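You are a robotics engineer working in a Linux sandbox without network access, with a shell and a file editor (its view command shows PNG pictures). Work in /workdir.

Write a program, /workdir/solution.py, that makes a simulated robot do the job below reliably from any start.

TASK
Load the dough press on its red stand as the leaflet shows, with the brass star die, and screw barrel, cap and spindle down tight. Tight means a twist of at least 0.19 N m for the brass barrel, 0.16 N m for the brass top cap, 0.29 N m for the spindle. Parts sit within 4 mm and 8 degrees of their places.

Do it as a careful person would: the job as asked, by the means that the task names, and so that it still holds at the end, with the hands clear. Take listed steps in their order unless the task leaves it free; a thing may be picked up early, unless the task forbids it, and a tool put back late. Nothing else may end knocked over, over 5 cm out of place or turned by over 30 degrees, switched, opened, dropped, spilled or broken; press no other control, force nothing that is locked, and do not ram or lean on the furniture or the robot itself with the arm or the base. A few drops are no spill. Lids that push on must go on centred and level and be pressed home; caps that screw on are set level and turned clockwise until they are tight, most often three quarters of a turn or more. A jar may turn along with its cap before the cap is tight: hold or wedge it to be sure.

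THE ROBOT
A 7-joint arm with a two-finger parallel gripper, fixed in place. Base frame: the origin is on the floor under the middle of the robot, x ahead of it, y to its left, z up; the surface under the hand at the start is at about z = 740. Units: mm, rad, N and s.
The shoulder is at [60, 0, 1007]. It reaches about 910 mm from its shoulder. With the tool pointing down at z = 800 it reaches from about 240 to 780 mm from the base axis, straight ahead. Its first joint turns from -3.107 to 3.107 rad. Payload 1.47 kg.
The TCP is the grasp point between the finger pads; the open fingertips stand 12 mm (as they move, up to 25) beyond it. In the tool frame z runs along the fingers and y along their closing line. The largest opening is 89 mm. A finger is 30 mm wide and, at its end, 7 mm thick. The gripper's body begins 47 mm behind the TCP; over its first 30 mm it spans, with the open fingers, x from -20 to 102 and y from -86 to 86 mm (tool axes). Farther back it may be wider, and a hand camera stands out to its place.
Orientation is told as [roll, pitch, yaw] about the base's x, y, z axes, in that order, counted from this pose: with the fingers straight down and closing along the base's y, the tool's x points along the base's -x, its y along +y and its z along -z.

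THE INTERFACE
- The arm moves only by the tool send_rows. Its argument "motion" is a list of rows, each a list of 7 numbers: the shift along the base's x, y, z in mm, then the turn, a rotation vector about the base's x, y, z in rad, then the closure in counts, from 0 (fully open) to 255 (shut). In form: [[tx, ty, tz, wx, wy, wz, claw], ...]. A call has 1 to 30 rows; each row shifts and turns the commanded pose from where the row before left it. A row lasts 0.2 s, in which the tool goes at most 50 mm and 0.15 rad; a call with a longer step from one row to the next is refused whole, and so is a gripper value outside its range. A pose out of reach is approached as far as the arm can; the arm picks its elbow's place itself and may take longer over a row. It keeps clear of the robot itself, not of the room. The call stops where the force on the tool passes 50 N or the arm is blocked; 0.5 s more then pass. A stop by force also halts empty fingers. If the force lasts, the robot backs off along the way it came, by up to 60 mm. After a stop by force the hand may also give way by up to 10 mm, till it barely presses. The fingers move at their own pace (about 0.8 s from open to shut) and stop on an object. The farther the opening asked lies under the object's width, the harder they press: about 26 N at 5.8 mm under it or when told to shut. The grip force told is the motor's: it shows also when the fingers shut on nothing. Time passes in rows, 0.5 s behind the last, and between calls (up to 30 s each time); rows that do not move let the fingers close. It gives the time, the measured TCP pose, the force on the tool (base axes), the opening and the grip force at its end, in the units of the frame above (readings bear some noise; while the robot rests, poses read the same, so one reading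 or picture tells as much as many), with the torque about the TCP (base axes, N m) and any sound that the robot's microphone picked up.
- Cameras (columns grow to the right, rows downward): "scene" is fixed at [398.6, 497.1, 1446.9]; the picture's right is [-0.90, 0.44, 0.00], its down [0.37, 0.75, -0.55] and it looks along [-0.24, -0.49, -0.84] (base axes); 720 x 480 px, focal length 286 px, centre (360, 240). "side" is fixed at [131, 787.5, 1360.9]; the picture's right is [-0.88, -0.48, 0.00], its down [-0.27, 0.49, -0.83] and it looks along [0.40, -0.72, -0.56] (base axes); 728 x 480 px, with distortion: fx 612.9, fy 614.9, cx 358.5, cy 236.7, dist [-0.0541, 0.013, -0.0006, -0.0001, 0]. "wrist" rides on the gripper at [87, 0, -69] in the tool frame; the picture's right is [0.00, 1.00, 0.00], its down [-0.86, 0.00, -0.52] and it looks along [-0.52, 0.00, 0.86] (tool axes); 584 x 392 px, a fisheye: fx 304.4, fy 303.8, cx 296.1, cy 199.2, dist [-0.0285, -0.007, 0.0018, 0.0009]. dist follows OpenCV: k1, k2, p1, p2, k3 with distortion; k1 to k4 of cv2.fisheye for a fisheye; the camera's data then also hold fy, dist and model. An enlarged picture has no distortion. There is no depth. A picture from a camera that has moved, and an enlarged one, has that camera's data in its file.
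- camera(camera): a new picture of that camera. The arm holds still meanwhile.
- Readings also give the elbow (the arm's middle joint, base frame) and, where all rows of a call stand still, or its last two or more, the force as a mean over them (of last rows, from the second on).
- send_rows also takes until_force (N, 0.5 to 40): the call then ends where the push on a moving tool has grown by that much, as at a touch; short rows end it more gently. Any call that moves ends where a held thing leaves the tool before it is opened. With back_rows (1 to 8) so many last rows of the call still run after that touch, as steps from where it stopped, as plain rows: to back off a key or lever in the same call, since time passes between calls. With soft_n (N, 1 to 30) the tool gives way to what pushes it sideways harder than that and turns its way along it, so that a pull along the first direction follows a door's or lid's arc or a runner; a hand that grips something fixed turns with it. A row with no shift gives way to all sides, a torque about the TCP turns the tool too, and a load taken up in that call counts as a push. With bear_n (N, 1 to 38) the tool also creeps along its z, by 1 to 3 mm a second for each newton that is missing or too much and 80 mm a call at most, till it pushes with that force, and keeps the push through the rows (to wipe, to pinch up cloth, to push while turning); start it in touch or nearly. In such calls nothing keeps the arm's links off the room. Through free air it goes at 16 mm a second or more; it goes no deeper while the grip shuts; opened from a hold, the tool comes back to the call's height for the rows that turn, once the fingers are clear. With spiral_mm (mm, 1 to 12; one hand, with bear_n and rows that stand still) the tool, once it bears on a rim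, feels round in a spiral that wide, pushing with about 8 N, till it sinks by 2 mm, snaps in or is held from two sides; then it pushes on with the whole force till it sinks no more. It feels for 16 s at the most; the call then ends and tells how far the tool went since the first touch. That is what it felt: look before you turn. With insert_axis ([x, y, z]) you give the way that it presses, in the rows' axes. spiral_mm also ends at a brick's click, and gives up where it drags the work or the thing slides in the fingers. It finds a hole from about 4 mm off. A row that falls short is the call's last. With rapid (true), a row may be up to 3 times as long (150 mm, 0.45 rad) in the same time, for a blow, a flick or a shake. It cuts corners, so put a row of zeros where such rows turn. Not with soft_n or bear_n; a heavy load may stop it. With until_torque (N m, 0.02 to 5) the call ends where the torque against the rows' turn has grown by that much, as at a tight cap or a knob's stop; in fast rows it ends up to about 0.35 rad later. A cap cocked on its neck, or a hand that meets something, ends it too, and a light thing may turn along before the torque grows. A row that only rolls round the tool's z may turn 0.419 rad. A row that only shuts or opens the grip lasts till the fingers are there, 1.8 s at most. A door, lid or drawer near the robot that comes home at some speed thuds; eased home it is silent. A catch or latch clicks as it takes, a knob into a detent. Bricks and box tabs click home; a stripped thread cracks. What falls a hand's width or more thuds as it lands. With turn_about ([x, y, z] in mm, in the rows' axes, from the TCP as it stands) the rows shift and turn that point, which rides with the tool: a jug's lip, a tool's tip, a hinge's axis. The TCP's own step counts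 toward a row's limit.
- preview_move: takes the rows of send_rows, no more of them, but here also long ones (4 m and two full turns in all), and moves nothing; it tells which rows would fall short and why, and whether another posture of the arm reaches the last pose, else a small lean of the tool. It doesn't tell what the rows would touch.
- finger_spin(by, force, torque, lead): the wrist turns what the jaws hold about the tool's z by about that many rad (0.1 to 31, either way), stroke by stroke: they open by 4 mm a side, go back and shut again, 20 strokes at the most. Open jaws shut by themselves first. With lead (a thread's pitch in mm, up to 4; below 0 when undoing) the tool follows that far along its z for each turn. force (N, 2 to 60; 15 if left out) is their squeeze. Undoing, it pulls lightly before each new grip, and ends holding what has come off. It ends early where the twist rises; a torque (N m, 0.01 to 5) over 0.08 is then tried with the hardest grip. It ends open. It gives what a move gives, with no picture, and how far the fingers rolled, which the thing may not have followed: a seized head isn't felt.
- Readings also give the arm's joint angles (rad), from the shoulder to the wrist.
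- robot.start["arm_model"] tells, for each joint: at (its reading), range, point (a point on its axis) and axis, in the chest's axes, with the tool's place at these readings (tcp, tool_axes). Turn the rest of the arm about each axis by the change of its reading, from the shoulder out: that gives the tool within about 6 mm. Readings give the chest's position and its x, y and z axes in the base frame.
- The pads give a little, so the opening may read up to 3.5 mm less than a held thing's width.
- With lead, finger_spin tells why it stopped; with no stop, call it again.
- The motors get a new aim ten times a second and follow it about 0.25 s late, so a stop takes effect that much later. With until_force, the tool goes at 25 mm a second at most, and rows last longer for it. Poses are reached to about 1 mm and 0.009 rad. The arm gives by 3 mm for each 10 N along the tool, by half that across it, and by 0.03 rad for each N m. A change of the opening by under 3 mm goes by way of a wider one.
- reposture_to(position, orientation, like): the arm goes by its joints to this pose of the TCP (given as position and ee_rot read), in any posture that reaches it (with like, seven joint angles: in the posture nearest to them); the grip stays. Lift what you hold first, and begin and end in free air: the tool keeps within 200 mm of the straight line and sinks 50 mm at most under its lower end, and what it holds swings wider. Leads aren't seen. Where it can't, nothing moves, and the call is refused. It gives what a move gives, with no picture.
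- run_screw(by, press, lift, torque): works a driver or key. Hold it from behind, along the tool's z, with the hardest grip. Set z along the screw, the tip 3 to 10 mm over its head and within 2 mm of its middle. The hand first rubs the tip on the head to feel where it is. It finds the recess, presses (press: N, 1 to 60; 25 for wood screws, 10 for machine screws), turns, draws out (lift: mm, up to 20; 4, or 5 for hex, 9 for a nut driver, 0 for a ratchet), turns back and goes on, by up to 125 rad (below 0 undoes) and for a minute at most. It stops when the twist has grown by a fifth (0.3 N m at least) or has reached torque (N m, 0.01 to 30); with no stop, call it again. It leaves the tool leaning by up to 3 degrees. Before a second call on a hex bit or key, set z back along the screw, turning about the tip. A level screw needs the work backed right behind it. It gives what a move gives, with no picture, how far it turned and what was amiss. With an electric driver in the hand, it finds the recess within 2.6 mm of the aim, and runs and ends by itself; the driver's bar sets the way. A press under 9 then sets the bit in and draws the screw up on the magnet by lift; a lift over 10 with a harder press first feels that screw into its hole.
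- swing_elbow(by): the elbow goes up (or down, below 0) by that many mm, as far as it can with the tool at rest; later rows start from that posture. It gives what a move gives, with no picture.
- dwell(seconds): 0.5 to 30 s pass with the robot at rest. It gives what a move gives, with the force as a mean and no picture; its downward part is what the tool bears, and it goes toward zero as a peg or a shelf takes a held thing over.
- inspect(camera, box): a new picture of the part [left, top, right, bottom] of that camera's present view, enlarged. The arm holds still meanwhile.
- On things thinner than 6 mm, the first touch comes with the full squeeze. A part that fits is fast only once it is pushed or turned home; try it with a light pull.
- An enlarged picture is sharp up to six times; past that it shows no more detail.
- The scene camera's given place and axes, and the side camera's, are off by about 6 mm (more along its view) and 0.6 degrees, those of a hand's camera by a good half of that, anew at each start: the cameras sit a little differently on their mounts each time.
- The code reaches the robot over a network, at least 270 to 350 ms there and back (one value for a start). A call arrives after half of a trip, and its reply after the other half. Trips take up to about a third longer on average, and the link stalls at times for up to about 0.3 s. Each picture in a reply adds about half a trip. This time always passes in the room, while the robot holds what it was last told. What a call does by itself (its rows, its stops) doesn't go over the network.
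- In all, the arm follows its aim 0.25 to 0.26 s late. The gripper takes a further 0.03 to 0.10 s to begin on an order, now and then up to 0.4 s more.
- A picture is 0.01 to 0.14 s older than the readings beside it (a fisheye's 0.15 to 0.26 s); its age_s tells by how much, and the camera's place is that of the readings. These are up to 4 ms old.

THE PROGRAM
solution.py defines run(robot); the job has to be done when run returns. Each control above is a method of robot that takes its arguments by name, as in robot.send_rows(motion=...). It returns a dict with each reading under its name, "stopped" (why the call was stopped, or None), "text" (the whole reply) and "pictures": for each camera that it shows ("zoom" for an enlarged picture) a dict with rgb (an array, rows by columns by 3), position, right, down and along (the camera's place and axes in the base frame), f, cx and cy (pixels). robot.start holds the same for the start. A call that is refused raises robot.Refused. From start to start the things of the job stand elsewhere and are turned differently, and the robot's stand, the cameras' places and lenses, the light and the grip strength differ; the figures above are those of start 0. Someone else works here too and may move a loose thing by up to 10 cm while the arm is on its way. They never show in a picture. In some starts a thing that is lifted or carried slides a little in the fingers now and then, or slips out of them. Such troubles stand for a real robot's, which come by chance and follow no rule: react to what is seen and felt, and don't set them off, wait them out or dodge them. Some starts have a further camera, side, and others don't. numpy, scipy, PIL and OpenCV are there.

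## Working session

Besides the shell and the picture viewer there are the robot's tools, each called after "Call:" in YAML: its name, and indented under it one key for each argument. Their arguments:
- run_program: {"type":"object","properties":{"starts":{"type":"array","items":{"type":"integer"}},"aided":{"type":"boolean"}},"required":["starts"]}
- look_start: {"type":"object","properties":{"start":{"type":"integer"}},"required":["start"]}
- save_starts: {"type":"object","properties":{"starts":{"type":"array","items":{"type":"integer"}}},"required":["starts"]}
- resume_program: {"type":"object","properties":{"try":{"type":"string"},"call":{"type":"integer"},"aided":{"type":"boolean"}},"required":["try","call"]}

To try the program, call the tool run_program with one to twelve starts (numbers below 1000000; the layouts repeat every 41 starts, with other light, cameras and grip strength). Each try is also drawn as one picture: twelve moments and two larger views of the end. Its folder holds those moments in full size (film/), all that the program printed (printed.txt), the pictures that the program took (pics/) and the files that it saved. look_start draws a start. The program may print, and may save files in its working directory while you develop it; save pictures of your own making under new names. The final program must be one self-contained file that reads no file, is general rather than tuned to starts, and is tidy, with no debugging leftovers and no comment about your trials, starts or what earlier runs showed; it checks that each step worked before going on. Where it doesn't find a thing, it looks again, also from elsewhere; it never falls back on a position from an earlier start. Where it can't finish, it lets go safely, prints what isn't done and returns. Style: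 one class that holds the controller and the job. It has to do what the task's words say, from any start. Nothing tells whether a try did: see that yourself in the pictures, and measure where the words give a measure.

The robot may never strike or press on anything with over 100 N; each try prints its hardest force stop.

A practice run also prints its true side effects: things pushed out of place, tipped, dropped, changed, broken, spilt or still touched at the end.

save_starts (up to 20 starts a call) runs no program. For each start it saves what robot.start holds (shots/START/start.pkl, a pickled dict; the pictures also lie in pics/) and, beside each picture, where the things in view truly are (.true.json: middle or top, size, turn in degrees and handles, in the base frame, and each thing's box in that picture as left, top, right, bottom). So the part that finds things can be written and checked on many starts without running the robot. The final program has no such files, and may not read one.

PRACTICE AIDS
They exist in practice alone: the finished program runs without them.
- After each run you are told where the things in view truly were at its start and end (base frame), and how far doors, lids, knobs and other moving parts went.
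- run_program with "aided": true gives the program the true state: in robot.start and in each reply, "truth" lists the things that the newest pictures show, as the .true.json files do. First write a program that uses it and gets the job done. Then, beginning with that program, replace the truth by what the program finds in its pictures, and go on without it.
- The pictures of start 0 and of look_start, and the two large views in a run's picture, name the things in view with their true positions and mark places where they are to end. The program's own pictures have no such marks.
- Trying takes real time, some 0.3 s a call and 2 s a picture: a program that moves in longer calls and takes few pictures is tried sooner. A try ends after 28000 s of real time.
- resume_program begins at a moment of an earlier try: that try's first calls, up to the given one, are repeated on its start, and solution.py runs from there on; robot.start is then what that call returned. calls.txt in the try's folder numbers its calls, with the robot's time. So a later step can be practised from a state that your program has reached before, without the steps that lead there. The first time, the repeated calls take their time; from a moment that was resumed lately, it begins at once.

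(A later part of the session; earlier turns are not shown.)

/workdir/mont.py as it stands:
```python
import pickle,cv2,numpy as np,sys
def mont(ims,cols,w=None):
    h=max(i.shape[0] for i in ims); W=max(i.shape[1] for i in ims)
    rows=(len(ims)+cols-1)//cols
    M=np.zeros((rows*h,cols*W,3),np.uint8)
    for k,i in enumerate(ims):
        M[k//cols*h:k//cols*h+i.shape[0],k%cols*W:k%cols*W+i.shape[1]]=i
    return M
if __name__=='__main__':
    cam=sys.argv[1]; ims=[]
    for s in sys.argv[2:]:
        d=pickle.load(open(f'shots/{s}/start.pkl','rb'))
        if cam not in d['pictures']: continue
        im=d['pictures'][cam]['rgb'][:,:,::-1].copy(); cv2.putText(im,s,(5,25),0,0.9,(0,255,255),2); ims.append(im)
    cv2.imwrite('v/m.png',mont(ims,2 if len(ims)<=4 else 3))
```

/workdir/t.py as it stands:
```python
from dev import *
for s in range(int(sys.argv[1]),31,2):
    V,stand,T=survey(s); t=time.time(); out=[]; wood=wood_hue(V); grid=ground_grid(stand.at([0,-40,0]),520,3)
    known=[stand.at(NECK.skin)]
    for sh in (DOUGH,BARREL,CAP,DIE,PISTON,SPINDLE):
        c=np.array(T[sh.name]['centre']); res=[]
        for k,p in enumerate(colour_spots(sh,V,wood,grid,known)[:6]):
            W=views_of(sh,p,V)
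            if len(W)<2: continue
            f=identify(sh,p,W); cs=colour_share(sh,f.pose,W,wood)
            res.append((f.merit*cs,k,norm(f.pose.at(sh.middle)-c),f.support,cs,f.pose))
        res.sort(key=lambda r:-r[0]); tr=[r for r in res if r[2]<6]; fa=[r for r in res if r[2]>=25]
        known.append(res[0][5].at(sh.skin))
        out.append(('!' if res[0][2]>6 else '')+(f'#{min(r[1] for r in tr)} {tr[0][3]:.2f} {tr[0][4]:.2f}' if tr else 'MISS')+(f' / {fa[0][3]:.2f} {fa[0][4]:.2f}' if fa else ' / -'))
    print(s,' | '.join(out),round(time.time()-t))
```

View /workdir/v/m1.png

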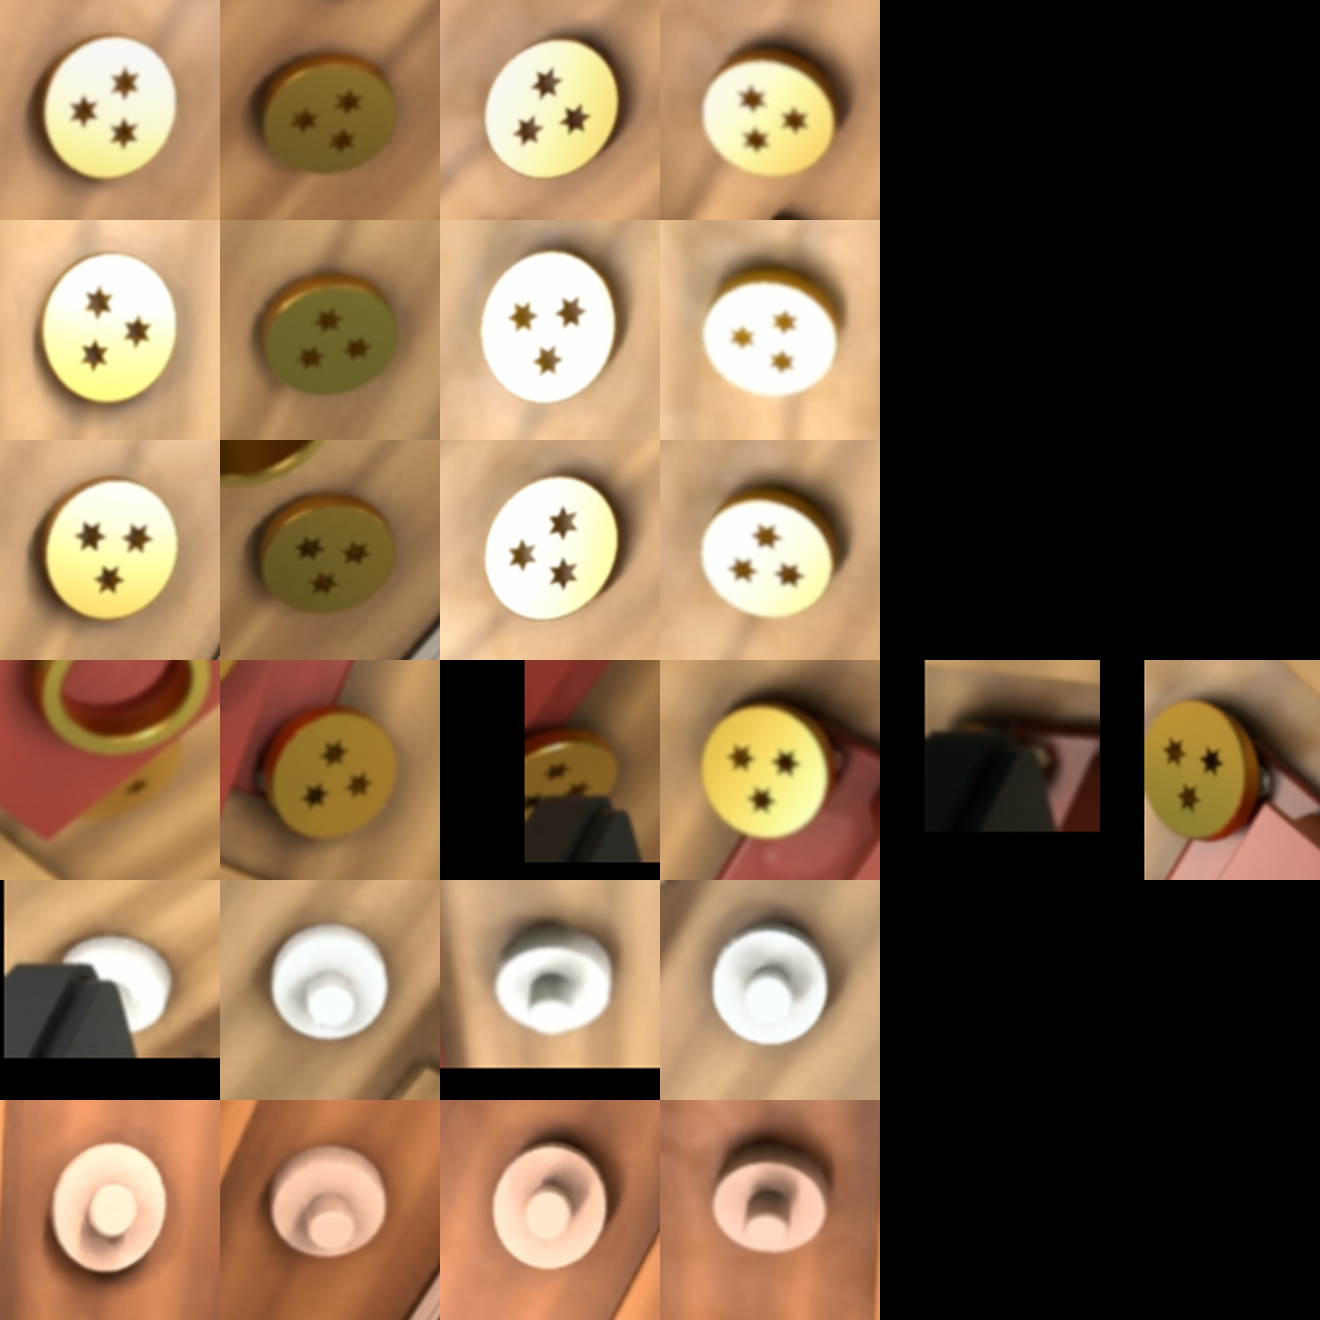

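```bash
cd /workdir && wc -l src/*.py col.py dev.py t.py && cat src/a_geom.py src/b_shapes.py
```

```text
  110 src/a_geom.py
  124 src/b_shapes.py
  197 src/c_view.py
  146 src/d_find.py
  107 src/e_hand.py
   60 col.py
   32 dev.py
   15 t.py
  791 total
"""Loads the dough press: die, barrel, dough, piston, cap and spindle, in the leaflet's order.

Parts are found by colour in the hand camera's pictures and then measured by fitting their
outlines to the edges in close views. Units are mm, rad, N and N m, in the base frame.
"""
from dataclasses import dataclass

import cv2
import numpy as np
from scipy import ndimage
from scipy.optimize import least_squares
from scipy.spatial.transform import Rotation

UP = np.array([0.0, 0.0, 1.0])
TOOL_DOWN = np.diag([-1.0, 1.0, -1.0])
TABLE = 740.0


# ---------------------------------------------------------------- geometry

def norm(v):
    return float(np.linalg.norm(v))


def unit(v):
    v = np.asarray(v, float)
    return v / np.maximum(np.linalg.norm(v, axis=-1, keepdims=True), 1e-9)


def wrap(angle):
    return (angle + np.pi) % (2 * np.pi) - np.pi


def turn(vector):
    return Rotation.from_rotvec(vector).as_matrix()


def turn_vector(matrix):
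    return Rotation.from_matrix(matrix).as_rotvec()


def heading(angle):
    return np.array([np.cos(angle), np.sin(angle), 0.0])


def angle_between(a, b):
    return float(np.arctan2(norm(np.cross(a, b)), np.dot(a, b)))


def swing(a, b):
    """The shortest turn that takes direction a to direction b, as a rotation vector."""
    axis = np.cross(a, b)
    if norm(axis) < 1e-9:
        axis = np.cross(a, [0.6, 0.8, 0.0])
    return unit(axis) * angle_between(a, b)


def ground_grid(centre, half, cell):
    steps = np.arange(-half, half + 1e-6, cell)
    return np.dstack([*np.meshgrid(centre[0] + steps, centre[1] + steps, indexing="ij"), np.zeros((len(steps),) * 2)])


def tool_axes(yaw, back=UP):
    """The tool's axes at this yaw, with its back leaning towards the given direction."""
    return turn(swing(UP, unit(back))) @ turn(UP * yaw) @ TOOL_DOWN


def yaw_and_lean(axes):
    lean = swing(UP, -axes[:, 2])
    level = turn(-lean) @ axes @ TOOL_DOWN
    return float(np.arctan2(level[1, 0], level[0, 0])), lean


@dataclass
class Pose:
    """A place and a set of axes. A part's place is the middle of its foot, its z its own axis."""
    p: np.ndarray
    R: np.ndarray

    @property
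    def axis(self):
        return self.R[:, 2]

    @property
    def tilt(self):
        return angle_between(self.axis, UP)

    def at(self, local):
        return self.p + np.asarray(local, float) @ self.R.T

    def along(self, height):
        return self.p + self.axis * height

    def local(self, points):
        return (np.asarray(points, float) - self.p) @ self.R

    def shifted(self, shift):
        return Pose(self.p + shift, self.R)

    def inverse(self):
        return Pose(-self.p @ self.R, self.R.T)

    def __matmul__(self, other):
        return Pose(self.at(other.p), self.R @ other.R)


def upright(place):
    return Pose(np.array(place, float), np.eye(3))


# ---------------------------------------------------------------- the parts' shapes

class Turned:
    """A body of revolution: its section, the circles that show as edges and its plain walls."""
    CELL = 0.25

    def __init__(self, section, rings, walls, place=None):
        self.rings, self.walls = rings, walls
        self.place = place or upright([0, 0, 0])
        self.section = np.array(section, float)
        self.low = self.section[:, 1].min() - 1
        size = (self.section.max(0) - [0, self.low]) / self.CELL + 8
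        solid = np.zeros((int(size[1]), int(size[0])), np.uint8)
        cv2.fillPoly(solid, [np.round((self.section - [0, self.low]) / self.CELL).astype(np.int32)], 1)
        self.solid = cv2.erode(solid, np.ones((5, 5), np.uint8)) > 0

    def holds(self, points):
        q = self.place.local(points)
        row = np.clip((q[..., 2] - self.low) / self.CELL, 0, self.solid.shape[0] - 1).astype(int)
        col = np.clip(np.hypot(q[..., 0], q[..., 1]) / self.CELL, 0, self.solid.shape[1] - 1).astype(int)
        return self.solid[row, col]

    def edges(self, eye, spacing):
        """Points on the rings and on the walls' outlines as seen from eye, and their tangents."""
        eye = self.place.local(eye)
        points, tangents = [], []
        for radius, height in self.rings:
            a = np.linspace(0, 2 * np.pi, max(int(2 * np.pi * radius / spacing), 8), endpoint=False)
            points.append(np.c_[radius * np.cos(a), radius * np.sin(a), np.full(len(a), height)])
            tangents.append(np.c_[-np.sin(a), np.cos(a), np.zeros(len(a))])
        away = np.hypot(eye[0], eye[1])
        for radius, low, high in self.walls:
            if away > 2 * radius:
                seen = (high - low) * away / norm(eye)
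                heights = np.linspace(low, high, int(seen / spacing) + 3)[1:-1]
                for side in (-1, 1):
                    foot = radius * heading(np.arctan2(eye[1], eye[0]) + side * np.arccos(radius / away))
                    points.append(foot + np.outer(heights, UP))
                    tangents.append(np.tile(UP, (len(heights), 1)))
        return self.place.at(np.vstack(points)), np.vstack(tangents) @ self.place.R.T

    def skin(self, spacing):
        """Points all over the surface."""
        points = []
        for a, b in zip(self.section, np.roll(self.section, -1, 0)):
            for radius, height in np.linspace(a, b, int(norm(b - a) / spacing) + 1, endpoint=False):
                if radius > 0:
                    angles = np.linspace(0, 2 * np.pi, int(2 * np.pi * radius / spacing) + 4, endpoint=False)
                    points += [radius * heading(angle) + UP * height for angle in angles]
        return self.place.at(points)


class Shape:
    """A part, made of bodies of revolution. The last one has the colour, and its middle is the mark.

    rests are the tilts at which the part can lie still.
    """
    SIGHT = np.r_[np.arange(1.0, 12.0), np.arange(12.0, 100.0, 2.5)]

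    def __init__(self, name, *bodies, colour="gold", rests=()):
        self.name, self.bodies, self.colour, self.rests = name, bodies, colour, rests
        self.skin = np.vstack([body.skin(4.0) for body in bodies])
        self.height = self.skin[:, 2].max()
        self.radius = np.hypot(self.skin[:, 0], self.skin[:, 1]).max()
        self.middle = UP * self.height / 2
        self.reach = np.linalg.norm(self.skin - self.middle, axis=1).max()
        self.coloured = bodies[-1].skin(4.0)
        self.mark = (self.coloured.min(0) + self.coloured.max(0)) / 2

    def resting(self, place, floor, axes):
        """The pose with these axes that has its mark over place and its lowest point on floor."""
        foot = place - axes @ self.mark
        return Pose(np.r_[foot[:2], floor - (self.skin @ axes[2]).min()], axes)

    def resting_poses(self, place, floor):
        """The ways it may lie at this place: upright, askew on an edge, or fallen over."""
        poses = []
        for tilt in self.rests:
            count = int(np.ceil(2 * np.pi * np.sin(tilt) * self.reach / 7 + 1e-6)) if len(self.bodies) == 1 else 32
            for angle in np.arange(count) * 2 * np.pi / count:
                poses.append(self.resting(place, floor, turn(UP * angle) @ turn([tilt, 0, 0])))
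        return poses

    def outline(self, pose, eye, spacing):
        """The edge points that the part itself doesn't hide from eye, in its own frame."""
        eye = pose.local(eye)
        points, tangents = map(np.vstack, zip(*(body.edges(eye, spacing) for body in self.bodies)))
        sight = points[:, None] + unit(eye - points)[:, None] * self.SIGHT[:, None]
        seen = ~np.any([body.holds(sight).any(1) for body in self.bodies], axis=0)
        return points[seen], tangents[seen]


NECK = Shape("neck", Turned(
    [(19, -8), (25.2, -8), (25.2, 11.3), (24.55, 12), (19.9, 12), (19, 11.1)],
    rings=[(24.55, 12), (19.9, 12)], walls=[]))
DIE = Shape("brass star die", Turned(
    [(0, 0), (18, 0), (18, 4), (23.5, 4), (23.5, 11.4), (22.9, 12), (0, 12)],
    rings=[(23.1, 12), (23.5, 4.4), (18, 0)], walls=[(23.5, 4, 12)]),
    rests=(0, 0.22, 0.45, 1.57, np.pi))
BARREL = Shape("brass barrel", Turned(
    [(25.7, 0), (29.3, 0), (29.3, 18), (25, 24), (25, 94), (22, 94), (22, 18), (25.7, 18)],
    rings=[(24.6, 94), (22.4, 94), (29.2, 0.5)], walls=[(25, 25, 92), (29.3, 0, 17)]),
    rests=(0, 0.12, 0.25, 1.63, np.pi))
DOUGH = Shape("dough roll", Turned(
    [(0, 0), (15.5, 0), (19, 4), (19, 44), (15.5, 48), (0, 48)],
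    rings=[(15.5, 48), (19, 44), (19, 4)], walls=[(19, 4, 44)]),
    colour="yellow", rests=(0, 0.25, 1.57))
PISTON = Shape("white piston", Turned(
    [(0, 0), (20.5, 0), (20.5, 12), (8, 12), (8, 26), (0, 26)],
    rings=[(20.2, 12), (20.2, 0.5), (7.7, 25.7)], walls=[(20.5, 0, 12), (8, 12, 26)]),
    colour="white", rests=(0, 0.22, 0.45, 1.57, 2.3, np.pi))
CAP = Shape("brass top cap", Turned(
    [(25.6, 0), (28.8, 0), (28.8, 17), (11, 17), (11, 25), (6.3, 25), (6.3, 12), (25.6, 12)],
    rings=[(28.2, 17), (28.6, 0.5), (10.7, 25), (7, 25), (11, 17)], walls=[(28.8, 0, 17)]),
    rests=(0, 0.17, 0.34, 1.57, 2.72, np.pi))
SPINDLE = Shape("spindle", Turned(
    [(0, 0), (6, 0), (6, 74), (9, 74), (9, 92), (0, 92)],
    rings=[(8.6, 91.7)], walls=[(6, 42, 73)]), Turned(
    [(0, -32), (7, -32), (8, -31), (8, 31), (7, 32), (0, 32)],
    rings=[(7.5, -31.5), (7.5, 31.5)], walls=[(8, -31, -9), (8, 9, 31)],
    place=Pose(UP * 83, turn([0, np.pi / 2, 0]))),
    colour="dark", rests=(0, 1.53))
```

```bash
cd /workdir && cat src/c_view.py src/d_find.py
```

```text
# ---------------------------------------------------------------- pictures

MOUNT_SPREAD = np.array([4.0, 4.0, 4.0, 0.007, 0.007, 0.007])


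class Lens:
    """A camera's place and optics. mount is the hand camera's measured offset, kept up to date."""

    def __init__(self, picture, mount=None):
        self.given = Pose(np.array(picture["position"], float),
                          np.array([picture[key] for key in ("right", "down", "along")], float).T)
        self.mount = np.zeros(6) if mount is None else mount
        self.focal = np.array([picture["f"], picture.get("fy", picture["f"])], float)
        self.centre = np.array([picture["cx"], picture["cy"]], float)
        self.model, self.dist = picture.get("model"), picture.get("dist")
        self.size = np.array(picture["rgb"].shape[1::-1])

    @property
    def pose(self):
        return self.given @ Pose(self.mount[:3], turn(self.mount[3:]))

    def pixel(self, local):
        x, y, z = np.moveaxis(local, -1, 0)
        k = self.dist
        if self.model == "fisheye":
            off = np.hypot(x, y) + 1e-9
            t = np.arctan2(off, z)
            scale = t * (1 + k[0] * t ** 2 + k[1] * t ** 4 + k[2] * t ** 6 + k[3] * t ** 8) / off
            scale = np.where(t < 1.3, scale, 1e3 / off)
        else:
            scale = 1 / np.maximum(z, 1e-3)
            if self.model:
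                r2 = np.minimum((x * x + y * y) * scale ** 2, 2.0)
                scale = scale * (1 + k[0] * r2 + k[1] * r2 ** 2)
        return self.centre + self.focal * np.stack([x * scale, y * scale], -1)

    def project(self, points):
        return self.pixel(self.pose.local(points))

    def shows(self, pixels, margin=2):
        return np.all((pixels >= margin) & (pixels <= self.size - 1 - margin), axis=-1)

    def scale(self, point):
        """Pixels to the mm at this point."""
        probe = point + unit(np.cross(point - self.given.p, self.given.R[:, 1]))
        return norm(self.project(probe) - self.project(point))


def sample(image, pixels):
    """The image at these pixels, which come as rows by columns by 2."""
    pixels = np.clip(pixels, -9, 9999).astype(np.float32)
    return cv2.remap(image, pixels[..., 0], pixels[..., 1], cv2.INTER_LINEAR, borderMode=cv2.BORDER_REPLICATE)


class View(Lens):
    """A picture, with its edges worked out so that a change of colour counts more than a shadow."""
    BINS = 8

    def __init__(self, picture, mount=None, blur=1.2):
        super().__init__(picture, mount)
        self.rgb = cv2.GaussianBlur(picture["rgb"].astype(np.float32), (0, 0), blur)
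        red, green, blue = np.moveaxis(np.log(self.rgb + 20), -1, 0)
        self.light, self.hue = (red + green + blue) / 3, np.dstack([red - green, green - blue])
        self.tone = np.dstack([self.light, (red + green) / 2 - blue, 1.5 * (red - green)])
        self.maps = {}

    def edge_maps(self, step, slack=2):
        """For each direction, how surely an edge runs that way nearby, in every step-th pixel."""
        if step not in self.maps:
            tone = self.tone if step == 1 else cv2.GaussianBlur(self.tone, (0, 0), 0.4 * step)[::step, ::step]
            gx, gy = (cv2.Sobel(tone, cv2.CV_32F, *order) / 8 for order in ((1, 0), (0, 1)))
            xx, xy, yy = (gx * gx).sum(2), (gx * gy).sum(2), (gy * gy).sum(2)
            strength = np.sqrt(np.hypot(xx - yy, 2 * xy))
            direction = np.arctan2(2 * xy, xx - yy) / 2
            rows, cols = np.indices(strength.shape)
            here, across = np.dstack([cols, rows]), np.dstack([np.cos(direction), np.sin(direction)])
            crest = (strength >= sample(strength, here + across)) & (strength >= sample(strength, here - across))
            sure = np.clip((strength - 0.01) / 0.04, 0, 1) * crest
            maps = []
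            for k in range(self.BINS):
                own = (sure * np.clip(1.6 - np.abs(wrap(2 * direction - 2 * np.pi * k / self.BINS)) / 0.7, 0, 1))
                own = own.astype(np.float32)
                spread = own.copy()
                for grown in range(1, slack + 1):
                    kernel = cv2.getStructuringElement(cv2.MORPH_ELLIPSE, (2 * grown + 1,) * 2)
                    spread = np.maximum(spread, cv2.dilate(own, kernel) * (1 - 0.5 * (grown / (slack + 0.5)) ** 2))
                maps.append(spread)
            self.maps[step] = np.array(maps)
        return self.maps[step]

    def outline(self, shape, pose, spacing, hidden=None):
        """The shape's edge points in this view: in its own frame, in pixels, and their normals."""
        points, tangents = shape.outline(pose, self.pose.p, spacing)
        keep = self.shows(self.project(pose.at(points)))
        if hidden:
            keep &= ~hidden(pose.at(points), self.pose.p)
        points, tangents = points[keep], tangents[keep]
        pixels = self.project(pose.at(points))
        run = unit(self.project(pose.at(points + 0.2 * tangents)) - pixels)
        return points, pixels, np.c_[run[:, 1], -run[:, 0]]

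    def nearest_edges(self, pixels, normals, reach):
        """How far along each normal the likeliest edge lies, and how sure that edge is."""
        steps = np.arange(-np.ceil(reach) - 1, np.ceil(reach) + 1.1, 0.5)
        line = pixels[:, None] + normals[:, None] * steps[:, None]
        beside = 1.5 * normals[:, None, ::-1] * [1, -1]
        before, on, after = (sample(self.tone, line + side * beside) for side in (-1, 0, 1))
        slope = np.linalg.norm(np.gradient(before + on + after, axis=1), axis=2) * 2 / 3
        drift = np.linalg.norm(after - before, axis=2) / 3
        inner = slope[:, 1:-1]
        crest = (inner >= slope[:, :-2]) & (inner > slope[:, 2:]) & (inner > 1.8 * drift[:, 1:-1])
        merit = crest * inner / (inner + 0.04) * np.exp(-(steps[1:-1] / reach) ** 2)
        rows, best = np.arange(len(pixels)), merit.argmax(1) + 1
        left, top, right = (slope[rows, best + k] for k in (-1, 0, 1))
        offset = steps[best] + 0.25 * np.clip((right - left) / np.maximum(2 * top - left - right, 1e-9), -1, 1)
        sure = np.clip((top - 0.006) / 0.014, 0, 1) * crest[rows, best - 1]
        return offset, sure


@dataclass
class Fit:
    """A measured pose, with the share of its outline that the pictures bear out, and that outline's length."""
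    pose: Pose
    support: float = 0.0
    length: float = 0.0

    @property
    def merit(self):
        return (self.support - 0.25) * np.sqrt(self.length)


def fit_outline(shape, pose, views, reaches=(3, 2, 1.2, 0.8, 0.5), level=False, hidden=None, mount=None):
    """Moves the pose till the shape's outline lies on the edges in all views.

    With level, the shape's axis stays as it is. With mount, the hand camera's offset is fitted too.
    """
    spread = np.r_[[30.0] * 3, [1e-5 if level else 0.5] * 2, 0.5, MOUNT_SPREAD]
    count = 6 if mount is None else 12
    for reach in reaches:
        rows, misses, weights, limits, agreed, lengths = [], [], [], [], [], []
        centre = pose.at(shape.middle)
        for view in views:
            scale = view.scale(centre)
            points, pixels, normals = view.outline(shape, pose, 1.5, hidden)
            if len(points) < 8:
                return Fit(pose)
            offset, sure = view.nearest_edges(pixels, normals, max(reach * scale, 2.0))
            camera, world = view.pose, pose.at(points)
            local = camera.local(world)
            pull = np.stack([((view.pixel(local + d) - pixels) * normals).sum(1) for d in np.eye(3) * 0.05], 1) * 20
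            push = pull @ camera.R.T
            rows.append(np.c_[push, np.cross(world - centre, push), -pull, -np.cross(local, pull)][:, :count])
            misses.append(offset)
            weights.append(sure)
            limits.append(np.full(len(offset), max(0.4 * reach * scale, 0.7)))
            agreed.append(np.mean(sure * (np.abs(offset) < max(0.5 * scale, 1.4))))
            lengths.append(1.5 * len(points))
        jacobian, miss, weight, limit = np.vstack(rows), *map(np.concatenate, (misses, weights, limits))
        prior = np.zeros(count) if mount is None else np.r_[np.zeros(6), -mount]
        stiffness = np.diag(25 / spread[:count] ** 2)
        change = np.zeros(count)
        for _ in range(4):
            trust = weight / (1 + ((miss - jacobian @ change) / limit) ** 2)
            weighted = jacobian.T * trust
            change = np.linalg.solve(weighted @ jacobian + stiffness, weighted @ miss + stiffness @ prior)
        rotation = turn(change[3:6])
        pose = Pose(centre + change[:3] + rotation @ (pose.p - centre), rotation @ pose.R)
        if mount is not None:
            mount += change[6:]
    return Fit(pose, float(np.mean(sorted(agreed)[len(views) // 3:])), float(np.mean(lengths)))


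def search_outline(shape, guesses, views, span, rises=(0,), keep=3, hidden=None):
    """Slides each guessed pose sideways by up to span and up by rises; gives the best matching poses."""
    shifts = np.vstack([ground_grid([0, 0], span, 1) + UP * rise for rise in rises])
    centre = np.mean([guess.at(shape.middle) for guess in guesses], axis=0)
    scores = np.zeros((len(guesses), *shifts.shape[:2]), np.float32)
    for view in views:
        scale = view.scale(centre)
        step = max(1, int(round(0.8 * scale)))
        slides = (view.project(centre + shifts) - view.project(centre)) / step
        half = int(np.abs(slides).max()) + 1
        maps = np.pad(view.edge_maps(step), ((0, 0), (2 * half,) * 2, (2 * half,) * 2))
        for score, guess in zip(scores, guesses):
            _, pixels, normals = view.outline(shape, guess, 3.5, hidden)
            bins = np.round(np.arctan2(normals[:, 1], normals[:, 0]) * view.BINS / np.pi).astype(int) % view.BINS
            corners = np.round(np.clip(pixels, -1e4, 1e4) / step).astype(int) + half
            votes = np.zeros((2 * half + 1,) * 2, np.float32)
            for (col, row), k in zip(corners, bins):
                patch = maps[k, max(row, 0):row + 2 * half + 1, max(col, 0):col + 2 * half + 1]
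                if patch.shape == votes.shape:
                    votes += patch
            score += (sample(votes, slides + half) - 0.2 * len(bins)) / np.sqrt(len(bins) + 1)
    scores = scores.reshape(len(guesses), -1)
    return [guesses[k].shifted(shifts.reshape(-1, 3)[scores[k].argmax()]) for k in np.argsort(-scores.max(1))[:keep]]


# ---------------------------------------------------------------- finding things in wide pictures

PLATE_TOP = TABLE + 62
PLATE = np.array([36.0, 60.0])


def on_plane(view, image, grid, height, outside=0.0):
    """The image laid out on the level plane at this height."""
    pixels = view.project(grid + UP * height)
    return np.where(view.shows(pixels), sample(image, pixels), outside).astype(np.float32)


def peaks(score, grid, apart, least):
    """The places where the score has a summit, the highest first, as (score, place)."""
    size = 2 * int(apart / (grid[1, 0, 0] - grid[0, 0, 0])) + 1
    rows, cols = np.nonzero((score >= ndimage.maximum_filter(score, size)) & (score > least))
    found = []
    for k in np.argsort(-score[rows, cols]):
        place = grid[rows[k], cols[k]]
        if all(norm(place - other) > apart for _, other in found):
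            found.append((float(score[rows[k], cols[k]]), place))
    return found


def ramp(values, start, end):
    return np.clip((values - start) / (end - start), 0, 1).astype(np.float32)


def redness(view):
    return ramp(view.hue[..., 0] - 0.8 * np.maximum(view.hue[..., 1], 0), 0.15, 0.35)


def wood_hue(views):
    return np.median(np.vstack([view.hue[::8, ::8].reshape(-1, 2) for view in views]), axis=0)


def colour_map(view, colour, wood):
    """How far each pixel has this colour. Hues count from the table's, which takes out the colour cast."""
    red, yellow = np.moveaxis(view.hue - wood, -1, 0)
    light = view.light - np.median(view.light[::8, ::8])
    if colour == "gold":
        return ramp(yellow - 0.5 * red, 0.15, 0.3) * ramp(yellow, 0.1, 0.25)
    if colour == "yellow":
        return ramp(yellow - 1.5 * red, 0.45, 0.6) * ramp(yellow, 0.42, 0.55)
    if colour == "white":
        return ramp(np.hypot(red + 0.18, (yellow + 0.24) * 0.7), 0.14, 0.08) * ramp(light, -0.8, -0.5)
    return ramp(0.8 * red - yellow, 0.06, 0.11) * ramp(np.abs(red - 0.04), 0.19, 0.12) * ramp(light, -0.05, -0.25)


def neck_scores(view, grid):
    """For each place, how much it looks like a ring on a red plate."""
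    cell = grid[1, 0, 0] - grid[0, 0, 0]
    off = np.linalg.norm(ground_grid([0, 0], cell * (40 // cell), cell), axis=2)

    def mean(image, where):
        return cv2.filter2D(image, -1, (where / where.sum()).astype(np.float32))

    red = redness(view)
    plate, top = on_plane(view, red, grid, PLATE_TOP), on_plane(view, red, grid, PLATE_TOP + NECK.height, 1.0)
    return mean(plate, np.abs(off - 35) < 4) * (1 - mean(top, np.abs(off - 22.3) < 2.6)) * (0.6 + 0.4 * mean(top, off < 14))


def plate_scores(view, place, yaws):
    """For each yaw, how well the red patch round this place matches the stand's top plate."""
    local = ground_grid([0, 0], 78, 2)
    red = on_plane(view, redness(view), local + place * [1, 1, 0], PLATE_TOP)
    scores = []
    for yaw in yaws:
        beyond = (np.abs(local @ turn(UP * yaw))[..., :2] - PLATE).max(2)
        inside = (beyond < -2) & (np.linalg.norm(local, axis=2) > 31)
        scores.append(red[inside].mean() - 0.6 * red[(beyond > 3) & (beyond < 14)].mean())
    return np.array(scores)


def stand_candidates(views):
    """Where the stand may be, the likeliest first, as (score, place of the neck's foot)."""
    grid = ground_grid([200, 0], 780, 3)
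    found = []
    for view in views:
        for score, place in peaks(neck_scores(view, grid), grid, 50, 0.15)[:6]:
            found.append((score * plate_scores(view, place, np.arange(24) * np.pi / 24).max(), place + UP * PLATE_TOP))
    merged = []
    for _, place in sorted(found, key=lambda entry: -entry[0]):
        if all(norm(place - other) > 40 for _, other in merged):
            merged.append((sum(score for score, other in found if norm(place - other) < 40), place))
    return sorted(merged, key=lambda entry: -entry[0])


def locate_neck(place, views, mount):
    """Fits the neck's place and the hand camera's offset together, from each view's own sighting."""
    sightings = []
    for view in views:
        guess = search_outline(NECK, [upright(place)], [view], 14)[0]
        fit = fit_outline(NECK, guess, [view], reaches=(1.5, 1, 0.6), level=True)
        top = fit.pose.along(NECK.height)
        sightings.append((view.project(top), view.scale(top)))

    def misses(values):
        mount[:] = values[3:]
        top = values[:3] + UP * NECK.height
        seen = [(view.project(top) - pixel) / scale / 0.2 for view, (pixel, scale) in zip(views, sightings)]
        return np.r_[np.ravel(seen), (values[2] - PLATE_TOP) / 3, mount / MOUNT_SPREAD]

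    values = least_squares(misses, np.r_[place, mount], x_scale=np.r_[1, 1, 1, MOUNT_SPREAD], loss="soft_l1").x
    mount[:] = values[3:]
    return fit_outline(NECK, upright(values[:3]), views, reaches=(1, 0.6, 0.5, 0.5), level=True, mount=mount)


def views_of(shape, centre, views):
    """The views that show most of a part at this place."""
    return [view for view in views if view.shows(view.project(centre), 0.3 * shape.reach * view.scale(centre))]


def identify(shape, place, views, floor=TABLE):
    """The pose near place that best explains the views, among all ways the part may lie there."""
    guesses = search_outline(shape, shape.resting_poses(place, floor), views, 18, rises=range(-1, 13, 2), keep=4)
    return max((fit_outline(shape, guess, views) for guess in guesses), key=lambda fit: fit.merit)


def colour_share(shape, pose, views, wood):
    """How much of the part has its colour, leaving out the views with most glare."""
    points = pose.at(shape.mark + 0.85 * (shape.coloured - shape.mark))
    shares = sorted(sample(colour_map(view, shape.colour, wood), view.project(points)[None]).mean() for view in views)
    return float(np.mean(shares[len(shares) // 2:]))


def colour_spots(shape, views, wood, grid, known):
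    """Places with the part's colour, the best first, leaving out what the known things explain."""
    maps = [colour_map(view, shape.colour, wood) for view in views]
    for view, image in zip(views, maps):
        for points in known:
            pixels = view.project(points)
            if view.shows(pixels).any():
                cv2.fillConvexPoly(image, cv2.convexHull(pixels.astype(np.int32)), 0)
    spread = 0.45 * np.linalg.norm(shape.coloured - shape.mark, axis=1).max() / (grid[1, 0, 0] - grid[0, 0, 0])
    spots = []
    for height in {5 * round(pose.at(shape.mark)[2] / 5 + 1) for pose in shape.resting_poses(UP, TABLE)}:
        layers = np.array([on_plane(view, image, grid, height, np.nan) for view, image in zip(views, maps)])
        mean = np.nansum(layers, axis=0) / np.maximum(np.isfinite(layers).sum(0), 2).astype(np.float32)
        score = cv2.GaussianBlur(mean ** 2, (0, 0), spread) - 0.8 * cv2.GaussianBlur(mean ** 2, (0, 0), 2.2 * spread)
        spots += [(value, place + UP * height) for value, place in peaks(score, grid, 20, 0.03)]
    places = []
    for _, place in sorted(spots, key=lambda spot: -spot[0]):
        if all(norm((place - other)[:2]) > 18 for other in places):
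            places.append(place)
    return places
```

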